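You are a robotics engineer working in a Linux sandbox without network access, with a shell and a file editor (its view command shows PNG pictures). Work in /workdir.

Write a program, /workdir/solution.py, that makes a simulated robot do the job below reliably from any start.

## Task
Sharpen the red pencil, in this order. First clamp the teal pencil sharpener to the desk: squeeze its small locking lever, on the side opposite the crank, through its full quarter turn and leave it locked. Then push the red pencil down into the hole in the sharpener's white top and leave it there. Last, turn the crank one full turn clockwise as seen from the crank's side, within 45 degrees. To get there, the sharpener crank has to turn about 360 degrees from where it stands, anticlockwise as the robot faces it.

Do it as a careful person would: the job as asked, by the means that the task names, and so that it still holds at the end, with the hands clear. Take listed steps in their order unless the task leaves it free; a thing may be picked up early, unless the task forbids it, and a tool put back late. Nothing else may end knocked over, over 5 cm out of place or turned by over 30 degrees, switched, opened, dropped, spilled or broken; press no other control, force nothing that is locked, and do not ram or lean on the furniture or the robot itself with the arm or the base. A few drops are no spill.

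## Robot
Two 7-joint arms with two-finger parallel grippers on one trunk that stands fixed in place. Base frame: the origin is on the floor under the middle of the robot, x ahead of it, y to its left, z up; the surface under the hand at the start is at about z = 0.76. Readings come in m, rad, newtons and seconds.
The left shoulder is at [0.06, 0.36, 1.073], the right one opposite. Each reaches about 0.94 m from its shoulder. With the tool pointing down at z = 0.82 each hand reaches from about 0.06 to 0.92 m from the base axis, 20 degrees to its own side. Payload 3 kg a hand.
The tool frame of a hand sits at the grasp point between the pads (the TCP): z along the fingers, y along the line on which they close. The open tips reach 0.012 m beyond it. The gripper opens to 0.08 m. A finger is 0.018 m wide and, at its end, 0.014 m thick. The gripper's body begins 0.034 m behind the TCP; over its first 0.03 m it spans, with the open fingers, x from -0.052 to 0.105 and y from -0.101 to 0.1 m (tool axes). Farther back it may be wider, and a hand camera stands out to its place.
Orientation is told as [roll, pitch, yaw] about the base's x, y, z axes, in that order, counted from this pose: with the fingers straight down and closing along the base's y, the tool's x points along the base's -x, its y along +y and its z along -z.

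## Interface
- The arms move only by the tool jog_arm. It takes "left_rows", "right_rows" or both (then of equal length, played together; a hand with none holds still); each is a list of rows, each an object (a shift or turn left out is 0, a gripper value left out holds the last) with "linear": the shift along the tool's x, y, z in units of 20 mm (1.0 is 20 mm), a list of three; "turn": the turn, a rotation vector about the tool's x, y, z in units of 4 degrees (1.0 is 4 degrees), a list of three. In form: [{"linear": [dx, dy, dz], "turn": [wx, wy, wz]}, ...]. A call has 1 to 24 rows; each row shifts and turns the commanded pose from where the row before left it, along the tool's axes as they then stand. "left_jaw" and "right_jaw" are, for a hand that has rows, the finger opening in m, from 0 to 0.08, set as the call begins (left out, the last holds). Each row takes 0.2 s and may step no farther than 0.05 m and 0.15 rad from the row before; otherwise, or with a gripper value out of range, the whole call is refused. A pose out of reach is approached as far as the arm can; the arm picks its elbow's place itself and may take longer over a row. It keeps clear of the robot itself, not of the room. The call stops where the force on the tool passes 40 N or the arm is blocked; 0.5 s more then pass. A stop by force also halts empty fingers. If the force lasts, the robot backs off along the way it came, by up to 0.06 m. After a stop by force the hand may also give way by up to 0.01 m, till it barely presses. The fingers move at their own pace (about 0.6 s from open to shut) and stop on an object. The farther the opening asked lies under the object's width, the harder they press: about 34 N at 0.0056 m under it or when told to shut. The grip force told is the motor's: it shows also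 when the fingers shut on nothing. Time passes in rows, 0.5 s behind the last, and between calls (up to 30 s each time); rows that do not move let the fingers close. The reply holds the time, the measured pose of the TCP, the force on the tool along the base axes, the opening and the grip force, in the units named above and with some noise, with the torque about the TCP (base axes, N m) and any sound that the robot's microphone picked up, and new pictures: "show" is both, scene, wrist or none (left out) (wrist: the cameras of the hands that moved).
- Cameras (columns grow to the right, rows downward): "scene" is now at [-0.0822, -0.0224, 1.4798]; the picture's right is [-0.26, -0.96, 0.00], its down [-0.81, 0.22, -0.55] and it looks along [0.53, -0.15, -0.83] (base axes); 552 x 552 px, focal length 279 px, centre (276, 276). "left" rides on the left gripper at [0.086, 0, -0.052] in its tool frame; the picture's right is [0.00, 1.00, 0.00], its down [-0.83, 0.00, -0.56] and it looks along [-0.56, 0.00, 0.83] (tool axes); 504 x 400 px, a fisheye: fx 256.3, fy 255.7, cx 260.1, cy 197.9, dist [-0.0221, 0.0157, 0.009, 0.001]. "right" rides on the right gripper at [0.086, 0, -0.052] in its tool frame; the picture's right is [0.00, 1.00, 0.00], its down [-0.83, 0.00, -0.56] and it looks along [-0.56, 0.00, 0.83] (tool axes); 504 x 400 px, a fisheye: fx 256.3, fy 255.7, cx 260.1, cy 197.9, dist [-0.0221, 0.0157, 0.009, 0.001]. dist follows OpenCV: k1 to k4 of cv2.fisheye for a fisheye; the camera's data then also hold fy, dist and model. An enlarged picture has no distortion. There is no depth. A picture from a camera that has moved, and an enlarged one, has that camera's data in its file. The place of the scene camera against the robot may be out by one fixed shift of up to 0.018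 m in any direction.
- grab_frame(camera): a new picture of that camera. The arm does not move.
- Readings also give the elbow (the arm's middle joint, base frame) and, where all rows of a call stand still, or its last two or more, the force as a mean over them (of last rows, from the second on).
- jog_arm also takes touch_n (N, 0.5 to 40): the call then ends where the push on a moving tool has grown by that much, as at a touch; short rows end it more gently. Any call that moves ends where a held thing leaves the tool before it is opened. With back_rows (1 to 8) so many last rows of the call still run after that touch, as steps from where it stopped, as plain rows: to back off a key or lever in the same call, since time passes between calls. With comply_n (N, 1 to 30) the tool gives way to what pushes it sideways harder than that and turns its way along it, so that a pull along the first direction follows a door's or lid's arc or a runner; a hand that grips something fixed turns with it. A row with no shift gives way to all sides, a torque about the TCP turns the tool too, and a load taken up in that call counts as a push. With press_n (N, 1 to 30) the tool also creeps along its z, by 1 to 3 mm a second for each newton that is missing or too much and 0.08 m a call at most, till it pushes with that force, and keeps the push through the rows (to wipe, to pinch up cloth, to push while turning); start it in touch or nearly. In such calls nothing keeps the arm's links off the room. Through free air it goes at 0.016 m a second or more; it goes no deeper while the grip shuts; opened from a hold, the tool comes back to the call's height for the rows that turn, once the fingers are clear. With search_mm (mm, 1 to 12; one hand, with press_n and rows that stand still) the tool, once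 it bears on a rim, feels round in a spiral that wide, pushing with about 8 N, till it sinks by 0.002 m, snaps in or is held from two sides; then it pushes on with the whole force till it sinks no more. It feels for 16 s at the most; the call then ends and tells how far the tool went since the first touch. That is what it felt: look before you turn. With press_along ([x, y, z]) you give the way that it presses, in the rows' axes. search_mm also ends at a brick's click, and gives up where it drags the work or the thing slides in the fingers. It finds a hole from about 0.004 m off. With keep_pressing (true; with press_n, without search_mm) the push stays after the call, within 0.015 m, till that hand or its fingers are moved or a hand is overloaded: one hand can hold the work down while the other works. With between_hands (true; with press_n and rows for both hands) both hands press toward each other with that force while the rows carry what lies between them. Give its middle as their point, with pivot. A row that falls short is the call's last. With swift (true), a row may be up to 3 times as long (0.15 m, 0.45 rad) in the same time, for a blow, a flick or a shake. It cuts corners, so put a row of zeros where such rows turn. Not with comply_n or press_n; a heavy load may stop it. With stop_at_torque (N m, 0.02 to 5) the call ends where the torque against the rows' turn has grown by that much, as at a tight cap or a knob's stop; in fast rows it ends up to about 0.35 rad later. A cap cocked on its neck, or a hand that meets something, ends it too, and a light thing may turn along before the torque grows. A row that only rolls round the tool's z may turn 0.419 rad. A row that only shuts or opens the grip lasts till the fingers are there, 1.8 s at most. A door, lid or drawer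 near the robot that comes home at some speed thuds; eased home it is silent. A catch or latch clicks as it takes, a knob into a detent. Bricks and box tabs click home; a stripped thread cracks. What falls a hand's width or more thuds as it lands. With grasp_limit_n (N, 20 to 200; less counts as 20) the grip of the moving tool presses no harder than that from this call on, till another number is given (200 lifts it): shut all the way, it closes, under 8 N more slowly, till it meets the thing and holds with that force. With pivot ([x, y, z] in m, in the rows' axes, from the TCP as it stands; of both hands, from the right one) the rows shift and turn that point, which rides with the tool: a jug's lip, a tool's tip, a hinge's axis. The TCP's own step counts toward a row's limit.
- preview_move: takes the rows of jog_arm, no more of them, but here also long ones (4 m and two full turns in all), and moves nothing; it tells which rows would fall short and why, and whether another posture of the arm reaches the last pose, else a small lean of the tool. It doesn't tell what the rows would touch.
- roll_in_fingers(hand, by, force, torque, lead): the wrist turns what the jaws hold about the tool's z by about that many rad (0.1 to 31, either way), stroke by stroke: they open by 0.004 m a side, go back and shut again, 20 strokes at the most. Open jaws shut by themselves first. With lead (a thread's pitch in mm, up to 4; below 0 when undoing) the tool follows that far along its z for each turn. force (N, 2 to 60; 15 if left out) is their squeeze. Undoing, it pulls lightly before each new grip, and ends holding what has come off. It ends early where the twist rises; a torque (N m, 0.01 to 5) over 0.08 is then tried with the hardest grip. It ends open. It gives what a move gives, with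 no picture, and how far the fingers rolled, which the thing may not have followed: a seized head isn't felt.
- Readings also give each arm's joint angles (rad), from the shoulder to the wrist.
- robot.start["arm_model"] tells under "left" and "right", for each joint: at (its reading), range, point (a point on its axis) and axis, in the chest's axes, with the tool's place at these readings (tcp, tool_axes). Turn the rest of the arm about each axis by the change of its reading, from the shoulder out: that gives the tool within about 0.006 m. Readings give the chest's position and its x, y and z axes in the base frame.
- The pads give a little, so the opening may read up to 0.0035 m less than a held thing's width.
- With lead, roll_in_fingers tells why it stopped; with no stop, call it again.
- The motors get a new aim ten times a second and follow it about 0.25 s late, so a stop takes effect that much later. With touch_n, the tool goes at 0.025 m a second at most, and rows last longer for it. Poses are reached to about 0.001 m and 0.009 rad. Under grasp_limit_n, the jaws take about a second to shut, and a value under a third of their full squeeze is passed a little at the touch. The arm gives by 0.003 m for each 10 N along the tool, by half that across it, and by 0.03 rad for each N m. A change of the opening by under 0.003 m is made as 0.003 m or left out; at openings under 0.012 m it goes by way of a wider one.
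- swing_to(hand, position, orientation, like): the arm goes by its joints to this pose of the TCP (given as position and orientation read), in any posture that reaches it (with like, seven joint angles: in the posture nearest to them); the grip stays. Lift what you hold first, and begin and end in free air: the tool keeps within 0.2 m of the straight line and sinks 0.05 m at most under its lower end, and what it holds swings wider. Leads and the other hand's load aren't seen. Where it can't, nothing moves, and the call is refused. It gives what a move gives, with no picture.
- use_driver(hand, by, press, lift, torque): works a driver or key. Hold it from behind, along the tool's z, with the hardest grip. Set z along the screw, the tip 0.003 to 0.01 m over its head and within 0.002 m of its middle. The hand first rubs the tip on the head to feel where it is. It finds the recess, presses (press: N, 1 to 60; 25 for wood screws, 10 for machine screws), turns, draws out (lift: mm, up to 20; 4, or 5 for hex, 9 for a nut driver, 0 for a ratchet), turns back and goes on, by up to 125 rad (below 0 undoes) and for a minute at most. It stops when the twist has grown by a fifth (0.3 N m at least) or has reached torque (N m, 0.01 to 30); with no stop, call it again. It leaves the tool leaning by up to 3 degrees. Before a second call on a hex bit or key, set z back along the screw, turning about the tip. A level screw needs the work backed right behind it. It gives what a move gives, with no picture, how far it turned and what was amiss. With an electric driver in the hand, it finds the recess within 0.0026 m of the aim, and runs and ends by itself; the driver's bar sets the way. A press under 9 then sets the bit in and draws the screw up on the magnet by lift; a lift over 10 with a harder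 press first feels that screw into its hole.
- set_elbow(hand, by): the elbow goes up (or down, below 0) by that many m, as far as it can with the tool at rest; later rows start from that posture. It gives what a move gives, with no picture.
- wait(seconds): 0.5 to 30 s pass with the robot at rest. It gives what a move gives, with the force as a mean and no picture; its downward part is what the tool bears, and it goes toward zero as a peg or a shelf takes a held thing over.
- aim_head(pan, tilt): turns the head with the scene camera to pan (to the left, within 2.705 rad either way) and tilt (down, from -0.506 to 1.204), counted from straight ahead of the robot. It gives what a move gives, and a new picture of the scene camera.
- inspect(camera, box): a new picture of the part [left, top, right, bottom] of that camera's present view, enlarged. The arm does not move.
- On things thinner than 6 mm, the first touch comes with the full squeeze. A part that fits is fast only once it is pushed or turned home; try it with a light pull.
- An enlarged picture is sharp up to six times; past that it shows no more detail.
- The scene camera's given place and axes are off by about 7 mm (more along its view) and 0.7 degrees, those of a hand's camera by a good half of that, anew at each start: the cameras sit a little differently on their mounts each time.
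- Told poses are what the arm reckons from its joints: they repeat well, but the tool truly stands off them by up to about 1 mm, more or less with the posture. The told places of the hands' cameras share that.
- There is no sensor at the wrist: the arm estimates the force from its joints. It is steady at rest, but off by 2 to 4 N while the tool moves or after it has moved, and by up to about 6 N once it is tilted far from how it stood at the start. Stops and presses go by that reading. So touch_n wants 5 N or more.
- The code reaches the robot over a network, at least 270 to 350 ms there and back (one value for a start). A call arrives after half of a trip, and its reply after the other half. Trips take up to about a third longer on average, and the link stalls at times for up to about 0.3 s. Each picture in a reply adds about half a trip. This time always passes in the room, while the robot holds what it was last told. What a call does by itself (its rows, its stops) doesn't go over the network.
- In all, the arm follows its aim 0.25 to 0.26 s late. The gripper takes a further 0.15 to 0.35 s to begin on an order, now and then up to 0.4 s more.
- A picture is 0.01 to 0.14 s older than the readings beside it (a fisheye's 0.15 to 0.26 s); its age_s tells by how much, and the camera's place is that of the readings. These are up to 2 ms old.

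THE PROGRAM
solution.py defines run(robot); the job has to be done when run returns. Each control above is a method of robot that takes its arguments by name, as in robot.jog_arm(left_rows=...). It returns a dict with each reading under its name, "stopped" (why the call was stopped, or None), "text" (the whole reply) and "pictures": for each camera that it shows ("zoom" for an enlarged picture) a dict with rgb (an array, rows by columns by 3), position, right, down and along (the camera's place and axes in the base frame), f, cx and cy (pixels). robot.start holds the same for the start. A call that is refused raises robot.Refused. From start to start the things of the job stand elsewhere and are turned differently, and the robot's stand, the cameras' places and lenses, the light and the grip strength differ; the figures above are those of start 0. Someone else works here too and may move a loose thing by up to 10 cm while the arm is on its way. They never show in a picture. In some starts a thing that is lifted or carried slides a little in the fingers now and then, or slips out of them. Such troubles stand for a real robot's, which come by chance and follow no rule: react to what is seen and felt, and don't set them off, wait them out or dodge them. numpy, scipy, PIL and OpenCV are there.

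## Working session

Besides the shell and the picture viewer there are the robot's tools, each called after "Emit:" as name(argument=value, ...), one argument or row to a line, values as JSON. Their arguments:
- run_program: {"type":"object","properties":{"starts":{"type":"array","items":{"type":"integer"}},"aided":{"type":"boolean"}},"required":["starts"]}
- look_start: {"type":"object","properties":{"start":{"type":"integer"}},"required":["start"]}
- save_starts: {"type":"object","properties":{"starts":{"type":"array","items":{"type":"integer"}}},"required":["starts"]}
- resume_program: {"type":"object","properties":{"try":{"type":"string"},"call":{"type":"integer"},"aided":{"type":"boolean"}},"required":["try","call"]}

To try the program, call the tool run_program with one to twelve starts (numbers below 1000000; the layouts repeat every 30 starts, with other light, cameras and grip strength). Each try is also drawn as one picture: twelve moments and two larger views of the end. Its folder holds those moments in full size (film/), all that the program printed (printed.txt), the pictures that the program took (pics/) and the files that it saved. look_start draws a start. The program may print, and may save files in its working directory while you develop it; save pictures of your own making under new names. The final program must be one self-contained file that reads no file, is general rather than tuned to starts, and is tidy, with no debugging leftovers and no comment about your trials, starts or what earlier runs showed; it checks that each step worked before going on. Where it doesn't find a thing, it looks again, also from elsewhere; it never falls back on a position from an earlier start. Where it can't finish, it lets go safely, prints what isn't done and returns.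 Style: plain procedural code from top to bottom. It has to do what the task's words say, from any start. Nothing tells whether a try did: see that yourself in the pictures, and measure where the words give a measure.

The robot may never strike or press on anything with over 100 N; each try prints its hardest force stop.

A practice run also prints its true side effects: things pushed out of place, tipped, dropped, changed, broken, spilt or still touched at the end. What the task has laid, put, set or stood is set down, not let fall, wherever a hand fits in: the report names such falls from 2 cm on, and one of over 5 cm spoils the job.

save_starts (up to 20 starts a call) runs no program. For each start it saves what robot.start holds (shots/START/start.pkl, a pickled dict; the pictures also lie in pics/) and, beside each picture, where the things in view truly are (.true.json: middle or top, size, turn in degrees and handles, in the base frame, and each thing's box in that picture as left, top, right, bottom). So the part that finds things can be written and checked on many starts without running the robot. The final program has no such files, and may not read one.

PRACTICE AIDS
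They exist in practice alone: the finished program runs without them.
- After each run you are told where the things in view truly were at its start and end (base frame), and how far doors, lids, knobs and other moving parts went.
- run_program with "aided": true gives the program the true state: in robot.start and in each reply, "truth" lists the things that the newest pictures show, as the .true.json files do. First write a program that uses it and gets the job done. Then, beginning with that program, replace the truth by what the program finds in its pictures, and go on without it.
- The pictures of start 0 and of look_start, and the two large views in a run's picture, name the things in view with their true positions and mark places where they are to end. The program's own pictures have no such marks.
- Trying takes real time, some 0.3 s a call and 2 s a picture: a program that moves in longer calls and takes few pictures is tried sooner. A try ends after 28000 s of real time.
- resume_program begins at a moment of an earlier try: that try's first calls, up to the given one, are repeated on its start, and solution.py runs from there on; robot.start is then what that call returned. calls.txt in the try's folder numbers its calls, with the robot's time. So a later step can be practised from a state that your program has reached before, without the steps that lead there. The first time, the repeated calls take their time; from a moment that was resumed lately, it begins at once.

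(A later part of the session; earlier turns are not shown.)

Emit:
run_program(
  starts=[208,211,212,213,215,216,217,218,219,220,228,234],
)

```text
start 208: the program ran to its end; ended at 488 s after 226 calls; force stops 0; side effects: none; picture: runs/035_start208/film.png
truly, at the start (base frame, m): suction lever middle [0.647, 0.087, 0.803], turned to 0.0 degrees (shut 0.0, open 90.0); coloured pencil middle [0.298, 0.0, 0.763], turned -59.0 degrees; sharpener hole top [0.636, 0.044, 0.845], turned -15.0 degrees; sharpener crank middle [0.623, -0.006, 0.851], turned to 0.0 degrees (shut 0.0, open 360.0); rubber stamp middle [0.67, -0.27, 0.799], turned -78.0 degrees; dial middle [0.74, -0.16, 0.808], turned to 0.0 degrees (shut 0.0, open 355.0); reading timer middle [0.74, -0.16, 0.777], turned -90.0 degrees; scribbled card middle [0.6, 0.26, 0.76], its own corners [[0.544, 0.309, 0.76], [0.583, 0.188, 0.76], [0.656, 0.211, 0.76], [0.617, 0.332, 0.76]], 100% lying open; reading record card middle [0.56, -0.345, 0.76], turned -90.0 degrees; ink pad middle [0.734, -0.37, 0.767], turned 0.0 degrees; the mystery of the old mill cover middle [0.462, 0.468, 0.804], turned to -0.0 degrees (shut 0.0, open 178.0); paperback book middle [0.462, 0.468, 0.799], turned -49.0 degrees; hattie and the kite cover middle [0.46, 0.466, 0.794], turned to -0.0 degrees (shut 0.0, open 178.0); paperback book middle [0.46, 0.466, 0.787], turned -49.0 degrees; ink pad lid middle [0.81, -0.37, 0.772], turned to 180.0 degrees (shut 0.0, open 180.0); sponge middle [0.86, -0.18, 0.776]
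truly, at the end (base frame, m): suction lever middle [0.627, 0.093, 0.782], turned to 90.0 degrees (shut 0.0, open 90.0); coloured pencil middle [0.632, 0.045, 0.919], turned -13.0 degrees; sharpener hole top [0.636, 0.044, 0.845], turned -15.0 degrees; sharpener crank middle [0.623, -0.007, 0.851], turned to 360.4 degrees (shut 0.0, open 360.0); the mystery of the old mill cover middle [0.462, 0.468, 0.804], turned to -0.0 degrees (shut 0.0, open 178.0); coloured pencil middle [0.45, -0.451, 0.763], turned 90.0 degrees; coloured pencil middle [0.38, -0.501, 0.763], turned 90.0 degrees; paperback book middle [0.462, 0.468, 0.799], turned -49.0 degrees; hattie and the kite cover middle [0.46, 0.466, 0.794], turned to -0.0 degrees (shut 0.0, open 178.0); tied bunch of flowers middle [0.326, 0.658, 0.993], turned 0.0 degrees; paperback book middle [0.46, 0.466, 0.787], turned -49.0 degrees; paperback book middle [0.46, 0.466, 0.778], turned -49.0 degrees; puzzle club cover middle [0.459, 0.465, 0.775], turned to -0.0 degrees (shut 0.0, open 178.0); paperback book middle [0.459, 0.465, 0.772], turned -48.0 degrees; the lilac summer cover middle [0.458, 0.464, 0.769], turned to -0.0 degrees (shut 0.0, open 178.0); paperback book middle [0.457, 0.464, 0.764], turned -49.0 degrees
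truly, parts that move: suction lever turns from 0 (shut) to 90 (open) degrees: 0 at the start, 0 to 90 on the way, 90 at the end; sharpener crank turns from 0 (shut) to 360 (open) degrees: 0 at the start, 0 to 360.4 on the way, 360.4 at the end; dial turns from 0 (shut) to 355 (open) degrees: 0 at the start, 0 to 0 on the way, 0 at the end; the mystery of the old mill cover turns from 0 (shut) to 178 (open) degrees: -0 at the start, -0 to -0 on the way, -0 at the end; hattie and the kite cover turns from 0 (shut) to 178 (open) degrees: -0 at the start, -0 to -0 on the way, -0 at the end; ink pad lid turns from 0 (shut) to 180 (open) degrees: 180 at the start, 180 to 180 on the way, 180 at the end; the lilac summer cover turns from 0 (shut) to 178 (open) degrees: -0 at the start, -0 to -0 on the way, -0 at the end; winding key turns from 0 (shut) to 1440 (open) degrees: -0 at the start, -0 to -0 on the way, -0 at the end
Setback: the pencil is no longer where it was
Done: the sharpener is clamped, the pencil is in and the crank has made its turn.

start 211: the program ran to its end; ended at 569 s after 251 calls; force stops 0; side effects: none; picture: runs/035_start211/film.png
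truly, at the start (base frame, m): coloured pencil middle [0.415, -0.289, 0.763], turned -111.0 degrees; sharpener hole top [0.636, -0.126, 0.845], turned -79.0 degrees; sharpener crank middle [0.585, -0.136, 0.851], turned to 0.0 degrees (shut 0.0, open 360.0); reading record card middle [0.56, -0.345, 0.76], turned -90.0 degrees; notepad middle [0.56, -0.49, 0.764], turned -88.0 degrees; music box lid middle [0.699, -0.6, 0.85], turned to -0.0 degrees (shut 0.0, open 100.0); coloured pencil middle [0.45, -0.451, 0.763], turned 90.0 degrees; rubber stamp middle [0.67, -0.27, 0.799], turned -78.0 degrees; coin middle [0.68, -0.46, 0.761], turned 0.0 degrees; winding key middle [0.628, -0.6, 0.796], turned to -0.0 degrees (shut 0.0, open 1440.0); ink pad middle [0.734, -0.37, 0.767], turned 0.0 degrees; felt board eraser middle [0.555, -0.61, 0.776], turned 8.0 degrees; coloured pencil middle [0.38, -0.501, 0.763], turned 90.0 degrees; coin middle [0.72, -0.485, 0.761], turned 30.0 degrees; music box middle [0.7, -0.6, 0.797], turned 0.0 degrees; pencil sharpener middle [0.636, -0.126, 0.82], turned -79.0 degrees
truly, at the end (base frame, m): suction lever middle [0.638, -0.061, 0.782], turned to 90.0 degrees (shut 0.0, open 90.0); coloured pencil middle [0.604, -0.101, 0.919], turned 12.0 degrees; sharpener hole top [0.609, -0.101, 0.845], turned -61.0 degrees; sharpener crank middle [0.562, -0.123, 0.85], turned to 351.2 degrees (shut 0.0, open 360.0); the mystery of the old mill cover middle [0.462, 0.468, 0.804], turned to -0.0 degrees (shut 0.0, open 178.0); coloured pencil middle [0.45, -0.451, 0.763], turned 90.0 degrees; paperback book middle [0.462, 0.468, 0.799], turned -49.0 degrees; coloured pencil middle [0.38, -0.501, 0.763], turned 90.0 degrees; hattie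 and the kite cover middle [0.46, 0.466, 0.794], turned to -0.0 degrees (shut 0.0, open 178.0); tied bunch of flowers middle [0.326, 0.658, 0.993], turned 0.0 degrees; paperback book middle [0.46, 0.466, 0.787], turned -49.0 degrees; paperback book middle [0.46, 0.466, 0.778], turned -49.0 degrees; puzzle club cover middle [0.459, 0.465, 0.775], turned to -0.0 degrees (shut 0.0, open 178.0); paperback book middle [0.459, 0.465, 0.772], turned -48.0 degrees; the lilac summer cover middle [0.458, 0.464, 0.769], turned to -0.0 degrees (shut 0.0, open 178.0); paperback book middle [0.457, 0.464, 0.764], turned -49.0 degrees
truly, parts that move: sharpener crank turns from 0 (shut) to 360 (open) degrees: 0 at the start, -1 to 351.3 on the way, 351.2 at the end; music box lid turns from 0 (shut) to 100 (open) degrees: -0 at the start, -0 to -0 on the way, -0 at the end; winding key turns from 0 (shut) to 1440 (open) degrees: -0 at the start, -0 to -0 on the way, -0 at the end; the mystery of the old mill cover turns from 0 (shut) to 178 (open) degrees: -0 at the start, -0 to -0 on the way, -0 at the end; hattie and the kite cover turns from 0 (shut) to 178 (open) degrees: -0 at the start, -0 to -0 on the way, -0 at the end; puzzle club cover turns from 0 (shut) to 178 (open) degrees: -0 at the start, -0 to -0 on the way, -0 at the end; the lilac summer cover turns from 0 (shut) to 178 (open) degrees: -0 at the start, -0 to -0 on the way, -0 at the end; suction lever turns from 0 (shut) to 90 (open) degrees: 0 at the start, 0 to 90 on the way, 90 at the end
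Setback: the pencil is no longer where it was
Done: the sharpener is clamped, the pencil is in and the crank has made its turn.

start 212: the program ran to its end; ended at 452 s after 207 calls; force stops 0; side effects: none; picture: runs/035_start212/film.png
truly, at the start (base frame, m): suction lever middle [0.631, 0.045, 0.803], turned to 0.0 degrees (shut 0.0, open 90.0); coloured pencil middle [0.328, -0.179, 0.763], turned 156.0 degrees; sharpener hole top [0.637, 0.089, 0.845], turned 173.0 degrees; sharpener crank middle [0.644, 0.141, 0.851], turned to 0.0 degrees (shut 0.0, open 360.0); rubber stamp middle [0.67, -0.22, 0.799], turned -78.0 degrees; dial middle [0.74, -0.11, 0.808], turned to 0.0 degrees (shut 0.0, open 355.0); reading record card middle [0.56, -0.295, 0.76], turned -90.0 degrees; scribbled card middle [0.6, 0.31, 0.76], its own corners [[0.544, 0.359, 0.76], [0.583, 0.238, 0.76], [0.656, 0.261, 0.76], [0.617, 0.382, 0.76]], 100% lying open; ink pad middle [0.734, -0.32, 0.767], turned 0.0 degrees; reading timer middle [0.74, -0.11, 0.777], turned -90.0 degrees; the mystery of the old mill cover middle [0.462, 0.518, 0.804], turned to -0.0 degrees (shut 0.0, open 178.0); paperback book middle [0.462, 0.518, 0.799], turned -49.0 degrees; hattie and the kite cover middle [0.46, 0.516, 0.794], turned to -0.0 degrees (shut 0.0, open 178.0); ink pad lid middle [0.81, -0.32, 0.772], turned to 180.0 degrees (shut 0.0, open 180.0); coin middle [0.68, -0.41, 0.761], turned 0.0 degrees; paperback book middle [0.46, 0.516, 0.787], turned -49.0 degrees
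truly, at the end (base frame, m): suction lever middle [0.653, 0.042, 0.782], turned to 90.0 degrees (shut 0.0, open 90.0); coloured pencil middle [0.633, 0.092, 0.919], turned -30.0 degrees; sharpener hole top [0.637, 0.089, 0.845], turned 174.0 degrees; sharpener crank middle [0.647, 0.14, 0.85], turned to 349.5 degrees (shut 0.0, open 360.0); coloured pencil middle [0.38, -0.451, 0.763], turned 90.0 degrees; coloured pencil middle [0.45, -0.401, 0.763], turned 90.0 degrees; the mystery of the old mill cover middle [0.462, 0.518, 0.804], turned to -0.0 degrees (shut 0.0, open 178.0); paperback book middle [0.462, 0.518, 0.799], turned -49.0 degrees; hattie and the kite cover middle [0.46, 0.516, 0.794], turned to -0.0 degrees (shut 0.0, open 178.0); paperback book middle [0.46, 0.516, 0.787], turned -49.0 degrees; notepad middle [0.56, -0.44, 0.764], turned -88.0 degrees; paperback book middle [0.46, 0.516, 0.778], turned -49.0 degrees; felt board eraser middle [0.555, -0.56, 0.776], turned 8.0 degrees; paperback book middle [0.459, 0.515, 0.772], turned -48.0 degrees; the lilac summer cover middle [0.458, 0.514, 0.769], turned to -0.0 degrees (shut 0.0, open 178.0); paperback book middle [0.457, 0.514, 0.764], turned -49.0 degrees
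truly, parts that move: suction lever turns from 0 (shut) to 90 (open) degrees: 0 at the start, 0 to 90 on the way, 90 at the end; sharpener crank turns from 0 (shut) to 360 (open) degrees: 0 at the start, -0.8 to 349.6 on the way, 349.5 at the end; dial turns from 0 (shut) to 355 (open) degrees: 0 at the start, 0 to 0 on the way, 0 at the end; the mystery of the old mill cover turns from 0 (shut) to 178 (open) degrees: -0 at the start, -0 to -0 on the way, -0 at the end; hattie and the kite cover turns from 0 (shut) to 178 (open) degrees: -0 at the start, -0 to -0 on the way, -0 at the end; ink pad lid turns from 0 (shut) to 180 (open) degrees: 180 at the start, 180 to 180 on the way, 180 at the end; puzzle club cover turns from 0 (shut) to 178 (open) degrees: -0 at the start, -0 to -0 on the way, -0 at the end; the lilac summer cover turns from 0 (shut) to 178 (open) degrees: -0 at the start, -0 to -0 on the way, -0 at the end
Done: the sharpener is clamped, the pencil is in and the crank has made its turn.

start 213: the program ran to its end; ended at 447 s after 209 calls; force stops 0; side effects: none; picture: runs/035_start213/film.png
truly, at the start (base frame, m): suction lever middle [0.627, -0.045, 0.803], turned to 0.0 degrees (shut 0.0, open 90.0); coloured pencil middle [0.39, 0.052, 0.763], turned -156.0 degrees; sharpener hole top [0.658, -0.013, 0.845], turned 136.0 degrees; sharpener crank middle [0.694, 0.024, 0.851], turned to 0.0 degrees (shut 0.0, open 360.0); the mystery of the old mill cover middle [0.512, 0.418, 0.804], turned to -0.0 degrees (shut 0.0, open 178.0); scribbled card middle [0.65, 0.21, 0.76], its own corners [[0.594, 0.259, 0.76], [0.633, 0.138, 0.76], [0.706, 0.161, 0.76], [0.667, 0.282, 0.76]], 100% lying open; paperback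 book middle [0.512, 0.418, 0.799], turned -49.0 degrees; hattie and the kite cover middle [0.51, 0.416, 0.794], turned to -0.0 degrees (shut 0.0, open 178.0); paperback book middle [0.51, 0.416, 0.787], turned -49.0 degrees; paperback book middle [0.51, 0.416, 0.778], turned -49.0 degrees; puzzle club cover middle [0.509, 0.415, 0.775], turned to -0.0 degrees (shut 0.0, open 178.0); paperback book middle [0.509, 0.415, 0.772], turned -48.0 degrees; the lilac summer cover middle [0.508, 0.414, 0.769], turned to -0.0 degrees (shut 0.0, open 178.0); paperback book middle [0.507, 0.414, 0.764], turned -49.0 degrees; pencil sharpener middle [0.658, -0.013, 0.82], turned 136.0 degrees; shavings tray middle [0.666, -0.021, 0.789], turned 136.0 degrees
truly, at the end (base frame, m): suction lever middle [0.641, -0.06, 0.782], turned to 90.0 degrees (shut 0.0, open 90.0); coloured pencil middle [0.654, -0.011, 0.919], turned -23.0 degrees; sharpener hole top [0.658, -0.013, 0.845], turned 135.0 degrees; sharpener crank middle [0.696, 0.022, 0.85], turned to 354.4 degrees (shut 0.0, open 360.0); tied bunch of flowers middle [0.376, 0.608, 0.993], turned 0.0 degrees; the mystery of the old mill cover middle [0.512, 0.418, 0.804], turned to -0.0 degrees (shut 0.0, open 178.0); paperback book middle [0.512, 0.418, 0.799], turned -49.0 degrees; hattie and the kite cover middle [0.51, 0.416, 0.794], turned to -0.0 degrees (shut 0.0, open 178.0); paperback book middle [0.51, 0.416, 0.787], turned -49.0 degrees; paperback book middle [0.51, 0.416, 0.778], turned -49.0 degrees; puzzle club cover middle [0.509, 0.415, 0.775], turned to -0.0 degrees (shut 0.0, open 178.0); coloured pencil middle [0.43, -0.551, 0.763], turned 90.0 degrees; coloured pencil middle [0.5, -0.501, 0.763], turned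 90.0 degrees; paperback book middle [0.509, 0.415, 0.772], turned -48.0 degrees; the lilac summer cover middle [0.508, 0.414, 0.769], turned to -0.0 degrees (shut 0.0, open 178.0); paperback book middle [0.507, 0.414, 0.764], turned -49.0 degrees
truly, parts that move: suction lever turns from 0 (shut) to 90 (open) degrees: 0 at the start, 0 to 90 on the way, 90 at the end; sharpener crank turns from 0 (shut) to 360 (open) degrees: 0 at the start, 0 to 354.5 on the way, 354.4 at the end; the mystery of the old mill cover turns from 0 (shut) to 178 (open) degrees: -0 at the start, -0 to -0 on the way, -0 at the end; hattie and the kite cover turns from 0 (shut) to 178 (open) degrees: -0 at the start, -0 to -0 on the way, -0 at the end; puzzle club cover turns from 0 (shut) to 178 (open) degrees: -0 at the start, -0 to -0 on the way, -0 at the end; the lilac summer cover turns from 0 (shut) to 178 (open) degrees: -0 at the start, -0 to -0 on the way, -0 at the end; dial turns from 0 (shut) to 355 (open) degrees: 0 at the start, 0 to 0 on the way, 0 at the end; desk lamp switch slides from 0 (shut) to 2 (open) mm: -0 at the start, -0 to -0 on the way, -0 at the end
Done: the sharpener is clamped, the pencil is in and the crank has made its turn.

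start 215: the program ran to its end; ended at 441 s after 205 calls; force stops 0; side effects: none; picture: runs/035_start215/film.png
truly, at the start (base frame, m): suction lever middle [0.646, 0.038, 0.803], turned to 0.0 degrees (shut 0.0, open 90.0); coloured pencil middle [0.283, 0.0, 0.763], turned 117.0 degrees; sharpener hole top [0.609, 0.013, 0.845], turned -56.0 degrees; sharpener crank middle [0.566, -0.016, 0.851], turned to 0.0 degrees (shut 0.0, open 360.0); scribbled card middle [0.6, 0.26, 0.76], its own corners [[0.544, 0.309, 0.76], [0.583, 0.188, 0.76], [0.656, 0.211, 0.76], [0.617, 0.332, 0.76]], 100% lying open; the mystery of the old mill cover middle [0.462, 0.468, 0.804], turned to -0.0 degrees (shut 0.0, open 178.0); paperback book middle [0.462, 0.468, 0.799], turned -49.0 degrees; hattie and the kite cover middle [0.46, 0.466, 0.794], turned to -0.0 degrees (shut 0.0, open 178.0); paperback book middle [0.46, 0.466, 0.787], turned -49.0 degrees; pencil sharpener middle [0.609, 0.013, 0.82], turned -56.0 degrees; paperback book middle [0.46, 0.466, 0.778], turned -49.0 degrees; puzzle club cover middle [0.459, 0.465, 0.775], turned to -0.0 degrees (shut 0.0, open 178.0); paperback book middle [0.459, 0.465, 0.772], turned -48.0 degrees; the lilac summer cover middle [0.458, 0.464, 0.769], turned to -0.0 degrees (shut 0.0, open 178.0); paperback book middle [0.457, 0.464, 0.764], turned -49.0 degrees; rubber stamp middle [0.67, -0.27, 0.799], turned -78.0 degrees
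truly, at the end (base frame, m): suction lever middle [0.634, 0.055, 0.782], turned to 90.0 degrees (shut 0.0, open 90.0); coloured pencil middle [0.614, 0.011, 0.919], turned 158.0 degrees; sharpener hole top [0.609, 0.012, 0.845], turned -55.0 degrees; sharpener crank middle [0.563, -0.013, 0.85], turned to 347.9 degrees (shut 0.0, open 360.0); the mystery of the old mill cover middle [0.462, 0.468, 0.804], turned to -0.0 degrees (shut 0.0, open 178.0); coloured pencil middle [0.45, -0.451, 0.763], turned 90.0 degrees; coloured pencil middle [0.38, -0.501, 0.763], turned 90.0 degrees; paperback book middle [0.462, 0.468, 0.799], turned -49.0 degrees; hattie and the kite cover middle [0.46, 0.466, 0.794], turned to -0.0 degrees (shut 0.0, open 178.0); tied bunch of flowers middle [0.326, 0.658, 0.993], turned 0.0 degrees; paperback book middle [0.46, 0.466, 0.787], turned -49.0 degrees; paperback book middle [0.46, 0.466, 0.778], turned -49.0 degrees; puzzle club cover middle [0.459, 0.465, 0.775], turned to -0.0 degrees (shut 0.0, open 178.0); paperback book middle [0.459, 0.465, 0.772], turned -48.0 degrees; the lilac summer cover middle [0.458, 0.464, 0.769], turned to -0.0 degrees (shut 0.0, open 178.0); paperback book middle [0.457, 0.464, 0.764], turned -49.0 degrees
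truly, parts that move: suction lever turns from 0 (shut) to 90 (open) degrees: 0 at the start, 0 to 90 on the way, 90 at the end; sharpener crank turns from 0 (shut) to 360 (open) degrees: 0 at the start, 0 to 348.1 on the way, 347.9 at the end; the mystery of the old mill cover turns from 0 (shut) to 178 (open) degrees: -0 at the start, -0 to -0 on the way, -0 at the end; hattie and the kite cover turns from 0 (shut) to 178 (open) degrees: -0 at the start, -0 to -0 on the way, -0 at the end; puzzle club cover turns from 0 (shut) to 178 (open) degrees: -0 at the start, -0 to -0 on the way, -0 at the end; the lilac summer cover turns from 0 (shut) to 178 (open) degrees: -0 at the start, -0 to -0 on the way, -0 at the end; dial turns from 0 (shut) to 355 (open) degrees: 0 at the start, 0 to 0 on the way, 0 at the end; winding key turns from 0 (shut) to 1440 (open) degrees: -0 at the start, -0 to -0 on the way, -0 at the end
Done: the sharpener is clamped, the pencil is in and the crank has made its turn.

start 216: the program ran to its end; ended at 523 s after 231 calls; force stops 0; side effects: none; picture: runs/035_start216/film.png
truly, at the start (base frame, m): suction lever middle [0.641, 0.04, 0.803], turned to 0.0 degrees (shut 0.0, open 90.0); coloured pencil middle [0.381, 0.046, 0.763], turned 114.0 degrees; sharpener hole top [0.681, 0.06, 0.845], turned 117.0 degrees; sharpener crank middle [0.728, 0.083, 0.851], turned to 0.0 degrees (shut 0.0, open 360.0); rubber stamp middle [0.72, -0.32, 0.799], turned -78.0 degrees; dial middle [0.79, -0.21, 0.808], turned to 0.0 degrees (shut 0.0, open 355.0); the mystery of the old mill cover middle [0.512, 0.418, 0.804], turned to -0.0 degrees (shut 0.0, open 178.0); paperback book middle [0.512, 0.418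, 0.799], turned -49.0 degrees; reading record card middle [0.61, -0.395, 0.76], turned -90.0 degrees; scribbled card middle [0.65, 0.21, 0.76], its own corners [[0.594, 0.259, 0.76], [0.633, 0.138, 0.76], [0.706, 0.161, 0.76], [0.667, 0.282, 0.76]], 100% lying open; pencil sharpener middle [0.681, 0.06, 0.82], turned 117.0 degrees; hattie and the kite cover middle [0.51, 0.416, 0.794], turned to -0.0 degrees (shut 0.0, open 178.0); reading timer middle [0.79, -0.21, 0.777], turned -90.0 degrees; paperback book middle [0.51, 0.416, 0.787], turned -49.0 degrees; paperback book middle [0.51, 0.416, 0.778], turned -49.0 degrees; puzzle club cover middle [0.509, 0.415, 0.775], turned to -0.0 degrees (shut 0.0, open 178.0)
truly, at the end (base frame, m): suction lever middle [0.636, -0.013, 0.782], turned to 90.0 degrees (shut 0.0, open 90.0); coloured pencil middle [0.658, 0.031, 0.919], turned 155.0 degrees; sharpener hole top [0.654, 0.033, 0.845], turned 133.0 degrees; sharpener crank middle [0.692, 0.068, 0.851], turned to 357.7 degrees (shut 0.0, open 360.0); tied bunch of flowers middle [0.376, 0.608, 0.993], turned 0.0 degrees; the mystery of the old mill cover middle [0.512, 0.418, 0.804], turned to -0.0 degrees (shut 0.0, open 178.0); paperback book middle [0.512, 0.418, 0.799], turned -49.0 degrees; hattie and the kite cover middle [0.51, 0.416, 0.794], turned to -0.0 degrees (shut 0.0, open 178.0); paperback book middle [0.51, 0.416, 0.787], turned -49.0 degrees; paperback book middle [0.51, 0.416, 0.778], turned -49.0 degrees; puzzle club cover middle [0.509, 0.415, 0.775], turned to -0.0 degrees (shut 0.0, open 178.0); coloured pencil middle [0.43, -0.551, 0.763], turned 90.0 degrees; paperback book middle [0.509, 0.415, 0.772], turned -48.0 degrees; coloured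 pencil middle [0.5, -0.501, 0.763], turned 90.0 degrees; the lilac summer cover middle [0.508, 0.414, 0.769], turned to -0.0 degrees (shut 0.0, open 178.0); paperback book middle [0.507, 0.414, 0.764], turned -49.0 degrees
truly, parts that move: suction lever turns from 0 (shut) to 90 (open) degrees: 0 at the start, 0 to 90 on the way, 90 at the end; sharpener crank turns from 0 (shut) to 360 (open) degrees: 0 at the start, 0 to 357.7 on the way, 357.7 at the end; dial turns from 0 (shut) to 355 (open) degrees: 0 at the start, 0 to 0 on the way, 0 at the end; the mystery of the old mill cover turns from 0 (shut) to 178 (open) degrees: -0 at the start, -0 to -0 on the way, -0 at the end; hattie and the kite cover turns from 0 (shut) to 178 (open) degrees: -0 at the start, -0 to -0 on the way, -0 at the end; puzzle club cover turns from 0 (shut) to 178 (open) degrees: -0 at the start, -0 to -0 on the way, -0 at the end; the lilac summer cover turns from 0 (shut) to 178 (open) degrees: -0 at the start, -0 to -0 on the way, -0 at the end; the secret orchard cover turns from 0 (shut) to 178 (open) degrees: -0 at the start, -0 to -0 on the way, -0 at the end
Done: the sharpener is clamped, the pencil is in and the crank has made its turn.

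start 217: the program ran to its end; ended at 453 s after 208 calls; force stops 0; side effects: none; picture: runs/035_start217/film.png
truly, at the start (base frame, m): suction lever middle [0.635, 0.077, 0.803], turned to 0.0 degrees (shut 0.0, open 90.0); coloured pencil middle [0.377, -0.273, 0.763], turned -94.0 degrees; sharpener hole top [0.594, 0.058, 0.845], turned -65.0 degrees; sharpener crank middle [0.547, 0.036, 0.851], turned to 0.0 degrees (shut 0.0, open 360.0); dial middle [0.74, -0.16, 0.808], turned to 0.0 degrees (shut 0.0, open 355.0); rubber stamp middle [0.67, -0.27, 0.799], turned -78.0 degrees; reading timer middle [0.74, -0.16, 0.777], turned -90.0 degrees; the mystery of the old mill cover middle [0.462, 0.468, 0.804], turned to -0.0 degrees (shut 0.0, open 178.0); paperback book middle [0.462, 0.468, 0.799], turned -49.0 degrees; hattie and the kite cover middle [0.46, 0.466, 0.794], turned to -0.0 degrees (shut 0.0, open 178.0); reading record card middle [0.56, -0.345, 0.76], turned -90.0 degrees; ink pad middle [0.734, -0.37, 0.767], turned 0.0 degrees; paperback book middle [0.46, 0.466, 0.787], turned -49.0 degrees; sponge middle [0.86, -0.18, 0.776]; paperback book middle [0.46, 0.466, 0.778], turned -49.0 degrees; scribbled card middle [0.6, 0.26, 0.76], its own corners [[0.544, 0.309, 0.76], [0.583, 0.188, 0.76], [0.656, 0.211, 0.76], [0.617, 0.332, 0.76]], 100% lying open
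truly, at the end (base frame, m): suction lever middle [0.625, 0.096, 0.782], turned to 90.0 degrees (shut 0.0, open 90.0); coloured pencil middle [0.589, 0.058, 0.919], turned 0.0 degrees; sharpener hole top [0.593, 0.058, 0.845], turned -65.0 degrees; sharpener crank middle [0.545, 0.04, 0.85], turned to 347.9 degrees (shut 0.0, open 360.0); the mystery of the old mill cover middle [0.462, 0.468, 0.804], turned to -0.0 degrees (shut 0.0, open 178.0); coloured pencil middle [0.45, -0.451, 0.763], turned 90.0 degrees; coloured pencil middle [0.38, -0.501, 0.763], turned 90.0 degrees; paperback book middle [0.462, 0.468, 0.799], turned -49.0 degrees; hattie and the kite cover middle [0.46, 0.466, 0.794], turned to -0.0 degrees (shut 0.0, open 178.0); tied bunch of flowers middle [0.326, 0.658, 0.993], turned 0.0 degrees; paperback book middle [0.46, 0.466, 0.787], turned -49.0 degrees; paperback book middle [0.46, 0.466, 0.778], turned -49.0 degrees; puzzle club cover middle [0.459, 0.465, 0.775], turned to -0.0 degrees (shut 0.0, open 178.0); paperback book middle [0.459, 0.465, 0.772], turned -48.0 degrees; the lilac summer cover middle [0.458, 0.464, 0.769], turned to -0.0 degrees (shut 0.0, open 178.0); paperback book middle [0.457, 0.464, 0.764], turned -49.0 degrees
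truly, parts that move: suction lever turns from 0 (shut) to 90 (open) degrees: 0 at the start, 0 to 90 on the way, 90 at the end; sharpener crank turns from 0 (shut) to 360 (open) degrees: 0 at the start, -0.6 to 348.1 on the way, 347.9 at the end; dial turns from 0 (shut) to 355 (open) degrees: 0 at the start, 0 to 0 on the way, 0 at the end; the mystery of the old mill cover turns from 0 (shut) to 178 (open) degrees: -0 at the start, -0 to -0 on the way, -0 at the end; hattie and the kite cover turns from 0 (shut) to 178 (open) degrees: -0 at the start, -0 to -0 on the way, -0 at the end; ink pad lid turns from 0 (shut) to 180 (open) degrees: 180 at the start, 180 to 180 on the way, 180 at the end; the lilac summer cover turns from 0 (shut) to 178 (open) degrees: -0 at the start, -0 to -0 on the way, -0 at the end; winding key turns from 0 (shut) to 1440 (open) degrees: -0 at the start, -0 to -0 on the way, -0 at the end
Done: the sharpener is clamped, the pencil is in and the crank has made its turn.

start 218: the program ran to its end; ended at 530 s after 235 calls; force stops 0; side effects: none; picture: runs/035_start218/film.png
truly, at the start (base frame, m): suction lever middle [0.616, 0.003, 0.803], turned to 0.0 degrees (shut 0.0, open 90.0); coloured pencil middle [0.381, -0.026, 0.763], turned -28.0 degrees; sharpener hole top [0.623, -0.041, 0.845], turned 9.0 degrees; sharpener crank middle [0.631, -0.092, 0.851], turned to 0.0 degrees (shut 0.0, open 360.0); rubber stamp middle [0.67, -0.22, 0.799], turned -78.0 degrees; dial middle [0.74, -0.11, 0.808], turned to 0.0 degrees (shut 0.0, open 355.0); reading record card middle [0.56, -0.295, 0.76], turned -90.0 degrees; pencil sharpener middle [0.623, -0.041, 0.82], turned 9.0 degrees; ink pad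 middle [0.734, -0.32, 0.767], turned 0.0 degrees; desk lamp middle [0.865, 0.075, 0.988], turned -20.0 degrees; scribbled card middle [0.6, 0.31, 0.76], its own corners [[0.544, 0.359, 0.76], [0.583, 0.238, 0.76], [0.656, 0.261, 0.76], [0.617, 0.382, 0.76]], 100% lying open; reading timer middle [0.74, -0.11, 0.777], turned -90.0 degrees; coin middle [0.68, -0.41, 0.761], turned 0.0 degrees; shavings tray middle [0.612, -0.043, 0.789], turned 9.0 degrees; ink pad lid middle [0.81, -0.32, 0.772], turned to 180.0 degrees (shut 0.0, open 180.0); notepad middle [0.56, -0.44, 0.764], turned -88.0 degrees
truly, at the end (base frame, m): suction lever middle [0.588, 0.035, 0.782], turned to 90.0 degrees (shut 0.0, open 90.0); coloured pencil middle [0.595, -0.019, 0.919], turned 71.0 degrees; sharpener hole top [0.597, -0.014, 0.845], turned -15.0 degrees; sharpener crank middle [0.585, -0.065, 0.851], turned to 363.3 degrees (shut 0.0, open 360.0); coloured pencil middle [0.38, -0.451, 0.763], turned 90.0 degrees; coloured pencil middle [0.45, -0.401, 0.763], turned 90.0 degrees; the mystery of the old mill cover middle [0.462, 0.518, 0.804], turned to -0.0 degrees (shut 0.0, open 178.0); paperback book middle [0.462, 0.518, 0.799], turned -49.0 degrees; hattie and the kite cover middle [0.46, 0.516, 0.794], turned to -0.0 degrees (shut 0.0, open 178.0); paperback book middle [0.46, 0.516, 0.787], turned -49.0 degrees; notepad middle [0.56, -0.44, 0.764], turned -88.0 degrees; paperback book middle [0.46, 0.516, 0.778], turned -49.0 degrees; puzzle club cover middle [0.459, 0.515, 0.775], turned to -0.0 degrees (shut 0.0, open 178.0); felt board eraser middle [0.555, -0.56, 0.776], turned 8.0 degrees; paperback book middle [0.459, 0.515, 0.772], turned -48.0 degrees; the lilac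 summer cover middle [0.458, 0.514, 0.769], turned to -0.0 degrees (shut 0.0, open 178.0)
truly, parts that move: suction lever turns from 0 (shut) to 90 (open) degrees: 0 at the start, 0 to 90 on the way, 90 at the end; sharpener crank turns from 0 (shut) to 360 (open) degrees: 0 at the start, 0 to 363.3 on the way, 363.3 at the end; dial turns from 0 (shut) to 355 (open) degrees: 0 at the start, 0 to 0 on the way, 0 at the end; ink pad lid turns from 0 (shut) to 180 (open) degrees: 180 at the start, 180 to 180 on the way, 180 at the end; the mystery of the old mill cover turns from 0 (shut) to 178 (open) degrees: -0 at the start, -0 to -0 on the way, -0 at the end; hattie and the kite cover turns from 0 (shut) to 178 (open) degrees: -0 at the start, -0 to -0 on the way, -0 at the end; puzzle club cover turns from 0 (shut) to 178 (open) degrees: -0 at the start, -0 to -0 on the way, -0 at the end; the lilac summer cover turns from 0 (shut) to 178 (open) degrees: -0 at the start, -0 to -0 on the way, -0 at the end
Done: the sharpener is clamped, the pencil is in and the crank has made its turn.

start 219: the program ran to its end; ended at 495 s after 235 calls; force stops 0; side effects: none; picture: runs/035_start219/film.png
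truly, at the start (base frame, m): suction lever middle [0.677, 0.058, 0.803], turned to 0.0 degrees (shut 0.0, open 90.0); coloured pencil middle [0.264, -0.08, 0.763], turned -103.0 degrees; sharpener hole top [0.635, 0.043, 0.845], turned -70.0 degrees; sharpener crank middle [0.586, 0.025, 0.851], turned to 0.0 degrees (shut 0.0, open 360.0); pencil sharpener middle [0.635, 0.043, 0.82], turned -70.0 degrees; rubber stamp middle [0.67, -0.22, 0.799], turned -78.0 degrees; dial middle [0.74, -0.11, 0.808], turned to 0.0 degrees (shut 0.0, open 355.0); shavings tray middle [0.631, 0.053, 0.789], turned -70.0 degrees; scribbled card middle [0.6, 0.31, 0.76], its own corners [[0.544, 0.359, 0.76], [0.583, 0.238, 0.76], [0.656, 0.261, 0.76], [0.617, 0.382, 0.76]], 100% lying open; reading record card middle [0.56, -0.295, 0.76], turned -90.0 degrees; reading timer middle [0.74, -0.11, 0.777], turned -90.0 degrees; the mystery of the old mill cover middle [0.462, 0.518, 0.804], turned to -0.0 degrees (shut 0.0, open 178.0); paperback book middle [0.462, 0.518, 0.799], turned -49.0 degrees; desk lamp middle [0.865, 0.075, 0.988], turned -20.0 degrees
truly, at the end (base frame, m): suction lever middle [0.669, 0.078, 0.782], turned to 90.0 degrees (shut 0.0, open 90.0); coloured pencil middle [0.631, 0.046, 0.919], turned -36.0 degrees; sharpener hole top [0.635, 0.043, 0.845], turned -69.0 degrees; sharpener crank middle [0.584, 0.031, 0.85], turned to 342.6 degrees (shut 0.0, open 360.0); coloured pencil middle [0.38, -0.451, 0.763], turned 90.0 degrees; coloured pencil middle [0.45, -0.401, 0.763], turned 90.0 degrees; the mystery of the old mill cover middle [0.462, 0.518, 0.804], turned to -0.0 degrees (shut 0.0, open 178.0); paperback book middle [0.462, 0.518, 0.799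], turned -49.0 degrees; hattie and the kite cover middle [0.46, 0.516, 0.794], turned to -0.0 degrees (shut 0.0, open 178.0); paperback book middle [0.46, 0.516, 0.787], turned -49.0 degrees; notepad middle [0.56, -0.44, 0.764], turned -88.0 degrees; paperback book middle [0.46, 0.516, 0.778], turned -49.0 degrees; paperback book middle [0.459, 0.515, 0.772], turned -48.0 degrees; felt board eraser middle [0.555, -0.56, 0.776], turned 8.0 degrees; the lilac summer cover middle [0.458, 0.514, 0.769], turned to -0.0 degrees (shut 0.0, open 178.0); paperback book middle [0.457, 0.514, 0.764], turned -49.0 degrees
truly, parts that move: suction lever turns from 0 (shut) to 90 (open) degrees: 0 at the start, 0 to 90 on the way, 90 at the end; sharpener crank turns from 0 (shut) to 360 (open) degrees: 0 at the start, 0 to 342.9 on the way, 342.6 at the end; dial turns from 0 (shut) to 355 (open) degrees: 0 at the start, 0 to 0 on the way, 0 at the end; the mystery of the old mill cover turns from 0 (shut) to 178 (open) degrees: -0 at the start, -0 to -0 on the way, -0 at the end; hattie and the kite cover turns from 0 (shut) to 178 (open) degrees: -0 at the start, -0 to -0 on the way, -0 at the end; puzzle club cover turns from 0 (shut) to 178 (open) degrees: -0 at the start, -0 to -0 on the way, -0 at the end; the lilac summer cover turns from 0 (shut) to 178 (open) degrees: -0 at the start, -0 to -0 on the way, -0 at the end; winding key turns from 0 (shut) to 1440 (open) degrees: -0 at the start, -0 to -0 on the way, -0 at the end
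Setback: the left arm was stopped on its way: stopped in row 11 (left hand): the held thing left the tool; the commanded pose is now the measured one
Done: the sharpener is clamped, the pencil is in and the crank has made its turn.

start 220: the program ran to its end; ended at 458 s after 207 calls; force stops 0; side effects: none; picture: runs/035_start220/film.png
truly, at the start (base frame, m): suction lever middle [0.683, 0.124, 0.803], turned to 0.0 degrees (shut 0.0, open 90.0); coloured pencil middle [0.483, -0.075, 0.763], turned -25.0 degrees; sharpener hole top [0.683, 0.079, 0.845], turned 0.0 degrees; sharpener crank middle [0.683, 0.027, 0.851], turned to 0.0 degrees (shut 0.0, open 360.0); pencil sharpener middle [0.683, 0.079, 0.82], turned 0.0 degrees; scribbled card middle [0.65, 0.26, 0.76], its own corners [[0.594, 0.309, 0.76], [0.633, 0.188, 0.76], [0.706, 0.211, 0.76], [0.667, 0.332, 0.76]], 100% lying open; shavings tray middle [0.672, 0.079, 0.789], turned 0.0 degrees; the mystery of the old mill cover middle [0.512, 0.468, 0.804], turned to -0.0 degrees (shut 0.0, open 178.0); paperback book middle [0.512, 0.468, 0.799], turned -49.0 degrees; hattie and the kite cover middle [0.51, 0.466, 0.794], turned to -0.0 degrees (shut 0.0, open 178.0); paperback book middle [0.51, 0.466, 0.787], turned -49.0 degrees; paperback book middle [0.51, 0.466, 0.778], turned -49.0 degrees; puzzle club cover middle [0.509, 0.465, 0.775], turned to -0.0 degrees (shut 0.0, open 178.0); paperback book middle [0.509, 0.465, 0.772], turned -48.0 degrees; the lilac summer cover middle [0.508, 0.464, 0.769], turned to -0.0 degrees (shut 0.0, open 178.0); rubber stamp middle [0.72, -0.27, 0.799], turned -78.0 degrees
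truly, at the end (base frame, m): suction lever middle [0.662, 0.124, 0.782], turned to 90.0 degrees (shut 0.0, open 90.0); coloured pencil middle [0.683, 0.074, 0.919], turned 81.0 degrees; sharpener hole top [0.683, 0.079, 0.845], turned 1.0 degrees; sharpener crank middle [0.684, 0.027, 0.851], turned to 360.2 degrees (shut 0.0, open 360.0); coloured pencil middle [0.43, -0.501, 0.763], turned 90.0 degrees; tied bunch of flowers middle [0.376, 0.658, 0.993], turned 0.0 degrees; the mystery of the old mill cover middle [0.512, 0.468, 0.804], turned to -0.0 degrees (shut 0.0, open 178.0); coloured pencil middle [0.5, -0.451, 0.763], turned 90.0 degrees; paperback book middle [0.512, 0.468, 0.799], turned -49.0 degrees; hattie and the kite cover middle [0.51, 0.466, 0.794], turned to -0.0 degrees (shut 0.0, open 178.0); paperback book middle [0.51, 0.466, 0.787], turned -49.0 degrees; paperback book middle [0.51, 0.466, 0.778], turned -49.0 degrees; puzzle club cover middle [0.509, 0.465, 0.775], turned to -0.0 degrees (shut 0.0, open 178.0); paperback book middle [0.509, 0.465, 0.772], turned -48.0 degrees; the lilac summer cover middle [0.508, 0.464, 0.769], turned to -0.0 degrees (shut 0.0, open 178.0); paperback book middle [0.507, 0.464, 0.764], turned -49.0 degrees
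truly, parts that move: suction lever turns from 0 (shut) to 90 (open) degrees: 0 at the start, 0 to 90 on the way, 90 at the end; sharpener crank turns from 0 (shut) to 360 (open) degrees: 0 at the start, 0 to 360.2 on the way, 360.2 at the end; the mystery of the old mill cover turns from 0 (shut) to 178 (open) degrees: -0 at the start, -0 to -0 on the way, -0 at the end; hattie and the kite cover turns from 0 (shut) to 178 (open) degrees: -0 at the start, -0 to -0 on the way, -0 at the end; puzzle club cover turns from 0 (shut) to 178 (open) degrees: -0 at the start, -0 to -0 on the way, -0 at the end; the lilac summer cover turns from 0 (shut) to 178 (open) degrees: -0 at the start, -0 to -0 on the way, -0 at the end; dial turns from 0 (shut) to 355 (open) degrees: 0 at the start, 0 to 0 on the way, 0 at the end; desk lamp switch slides from 0 (shut) to 2 (open) mm: -0 at the start, -0 to -0 on the way, -0 at the end
Done: the sharpener is clamped, the pencil is in and the crank has made its turn.

start 228: the program ran to its end; ended at 444 s after 206 calls; force stops 0; side effects: none; picture: runs/035_start228/film.png
truly, at the start (base frame, m): suction lever middle [0.621, 0.036, 0.803], turned to 0.0 degrees (shut 0.0, open 90.0); coloured pencil middle [0.298, -0.109, 0.763], turned -109.0 degrees; sharpener hole top [0.639, -0.005, 0.845], turned 23.0 degrees; sharpener crank middle [0.66, -0.053, 0.851], turned to 0.0 degrees (shut 0.0, open 360.0); pencil sharpener middle [0.639, -0.005, 0.82], turned 23.0 degrees; scribbled card middle [0.6, 0.21, 0.76], its own corners [[0.544, 0.259, 0.76], [0.583, 0.138, 0.76], [0.656, 0.161, 0.76], [0.617, 0.282, 0.76]], 100% lying open; rubber stamp middle [0.67, -0.32, 0.799], turned -78.0 degrees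; dial middle [0.74, -0.21, 0.808], turned to 0.0 degrees (shut 0.0, open 355.0); shavings tray middle [0.629, -0.009, 0.789], turned 23.0 degrees; reading record card middle [0.56, -0.395, 0.76], turned -90.0 degrees; the mystery of the old mill cover middle [0.462, 0.418, 0.804], turned to -0.0 degrees (shut 0.0, open 178.0); paperback book middle [0.462, 0.418, 0.799], turned -49.0 degrees; hattie and the kite cover middle [0.46, 0.416, 0.794], turned to -0.0 degrees (shut 0.0, open 178.0); reading timer middle [0.74, -0.21, 0.777], turned -90.0 degrees; paperback book middle [0.46, 0.416, 0.787], turned -49.0 degrees; paperback book middle [0.46, 0.416, 0.778], turned -49.0 degrees
truly, at the end (base frame, m): suction lever middle [0.602, 0.028, 0.782], turned to 90.0 degrees (shut 0.0, open 90.0); coloured pencil middle [0.639, 0.0, 0.919], turned -89.0 degrees; sharpener hole top [0.639, -0.005, 0.845], turned 23.0 degrees; sharpener crank middle [0.661, -0.052, 0.851], turned to 362.7 degrees (shut 0.0, open 360.0); tied bunch of flowers middle [0.326, 0.608, 0.993], turned 0.0 degrees; the mystery of the old mill cover middle [0.462, 0.418, 0.804], turned to -0.0 degrees (shut 0.0, open 178.0); paperback book middle [0.462, 0.418, 0.799], turned -49.0 degrees; hattie and the kite cover middle [0.46, 0.416, 0.794], turned to -0.0 degrees (shut 0.0, open 178.0); paperback book middle [0.46, 0.416, 0.787], turned -49.0 degrees; paperback book middle [0.46, 0.416, 0.778], turned -49.0 degrees; puzzle club cover middle [0.459, 0.415, 0.775], turned to -0.0 degrees (shut 0.0, open 178.0); paperback book middle [0.459, 0.415, 0.772], turned -48.0 degrees; coloured pencil middle [0.45, -0.501, 0.763], turned 90.0 degrees; the lilac summer cover middle [0.458, 0.414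, 0.769], turned to -0.0 degrees (shut 0.0, open 178.0); paperback book middle [0.457, 0.414, 0.764], turned -49.0 degrees; coloured pencil middle [0.38, -0.551, 0.763], turned 90.0 degrees
truly, parts that move: suction lever turns from 0 (shut) to 90 (open) degrees: 0 at the start, 0 to 90 on the way, 90 at the end; sharpener crank turns from 0 (shut) to 360 (open) degrees: 0 at the start, 0 to 362.7 on the way, 362.7 at the end; dial turns from 0 (shut) to 355 (open) degrees: 0 at the start, 0 to 0 on the way, 0 at the end; the mystery of the old mill cover turns from 0 (shut) to 178 (open) degrees: -0 at the start, -0 to -0 on the way, -0 at the end; hattie and the kite cover turns from 0 (shut) to 178 (open) degrees: -0 at the start, -0 to -0 on the way, -0 at the end; puzzle club cover turns from 0 (shut) to 178 (open) degrees: -0 at the start, -0 to -0 on the way, -0 at the end; the lilac summer cover turns from 0 (shut) to 178 (open) degrees: -0 at the start, -0 to -0 on the way, -0 at the end; desk lamp switch slides from 0 (shut) to 2 (open) mm: -0 at the start, -0 to -0 on the way, -0 at the end
Done: the sharpener is clamped, the pencil is in and the crank has made its turn.

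start 234: the program ran to its end; ended at 444 s after 212 calls; force stops 0; side effects: none; picture: runs/035_start234/film.png
truly, at the start (base frame, m): suction lever middle [0.656, -0.038, 0.803], turned to 0.0 degrees (shut 0.0, open 90.0); coloured pencil middle [0.374, -0.084, 0.763], turned -101.0 degrees; sharpener hole top [0.636, 0.002, 0.845], turned -154.0 degrees; sharpener crank middle [0.613, 0.049, 0.851], turned to 0.0 degrees (shut 0.0, open 360.0); the mystery of the old mill cover middle [0.462, 0.368, 0.804], turned to -0.0 degrees (shut 0.0, open 178.0); paperback book middle [0.462, 0.368, 0.799], turned -49.0 degrees; hattie and the kite cover middle [0.46, 0.366, 0.794], turned to -0.0 degrees (shut 0.0, open 178.0); paperback book middle [0.46, 0.366, 0.787], turned -49.0 degrees; paperback book middle [0.46, 0.366, 0.778], turned -49.0 degrees; puzzle club cover middle [0.459, 0.365, 0.775], turned to -0.0 degrees (shut 0.0, open 178.0); paperback book middle [0.459, 0.365, 0.772], turned -48.0 degrees; the lilac summer cover middle [0.458, 0.364, 0.769], turned to -0.0 degrees (shut 0.0, open 178.0); tied bunch of flowers middle [0.326, 0.558, 0.993], turned 0.0 degrees; paperback book middle [0.457, 0.364, 0.764], turned -49.0 degrees; scribbled card middle [0.6, 0.16, 0.76], its own corners [[0.544, 0.209, 0.76], [0.583, 0.088, 0.76], [0.656, 0.111, 0.76], [0.617, 0.232, 0.76]], 100% lying open; pencil sharpener middle [0.636, 0.002, 0.82], turned -154.0 degrees
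truly, at the end (base frame, m): suction lever middle [0.677, -0.027, 0.782], turned to 90.0 degrees (shut 0.0, open 90.0); coloured pencil middle [0.638, 0.003, 0.919], turned -34.0 degrees; sharpener hole top [0.637, 0.003, 0.845], turned -152.0 degrees; sharpener crank middle [0.616, 0.05, 0.85], turned to 350.9 degrees (shut 0.0, open 360.0); tied bunch of flowers middle [0.326, 0.558, 0.993], turned 0.0 degrees; the mystery of the old mill cover middle [0.462, 0.368, 0.804], turned to -0.0 degrees (shut 0.0, open 178.0); paperback book middle [0.462, 0.368, 0.799], turned -49.0 degrees; hattie and the kite cover middle [0.46, 0.366, 0.794], turned to -0.0 degrees (shut 0.0, open 178.0); paperback book middle [0.46, 0.366, 0.787], turned -49.0 degrees; paperback book middle [0.46, 0.366, 0.778], turned -49.0 degrees; puzzle club cover middle [0.459, 0.365, 0.775], turned to -0.0 degrees (shut 0.0, open 178.0); paperback book middle [0.459, 0.365, 0.772], turned -48.0 degrees; the lilac summer cover middle [0.458, 0.364, 0.769], turned to -0.0 degrees (shut 0.0, open 178.0); paperback book middle [0.457, 0.364, 0.764], turned -49.0 degrees; coloured pencil middle [0.45, -0.551, 0.763], turned 90.0 degrees; coloured pencil middle [0.38, -0.601, 0.763], turned 90.0 degrees
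truly, parts that move: suction lever turns from 0 (shut) to 90 (open) degrees: 0 at the start, 0 to 90 on the way, 90 at the end; sharpener crank turns from 0 (shut) to 360 (open) degrees: 0 at the start, -0.7 to 351.1 on the way, 350.9 at the end; the mystery of the old mill cover turns from 0 (shut) to 178 (open) degrees: -0 at the start, -0 to -0 on the way, -0 at the end; hattie and the kite cover turns from 0 (shut) to 178 (open) degrees: -0 at the start, -0 to -0 on the way, -0 at the end; puzzle club cover turns from 0 (shut) to 178 (open) degrees: -0 at the start, -0 to -0 on the way, -0 at the end; the lilac summer cover turns from 0 (shut) to 178 (open) degrees: -0 at the start, -0 to -0 on the way, -0 at the end; dial turns from 0 (shut) to 355 (open) degrees: 0 at the start, 0 to 0 on the way, 0 at the end; the secret orchard cover turns from 0 (shut) to 178 (open) degrees: -0 at the start, -0 to -0 on the way, -0 at the end
Done: the sharpener is clamped, the pencil is in and the crank has made its turn.
```

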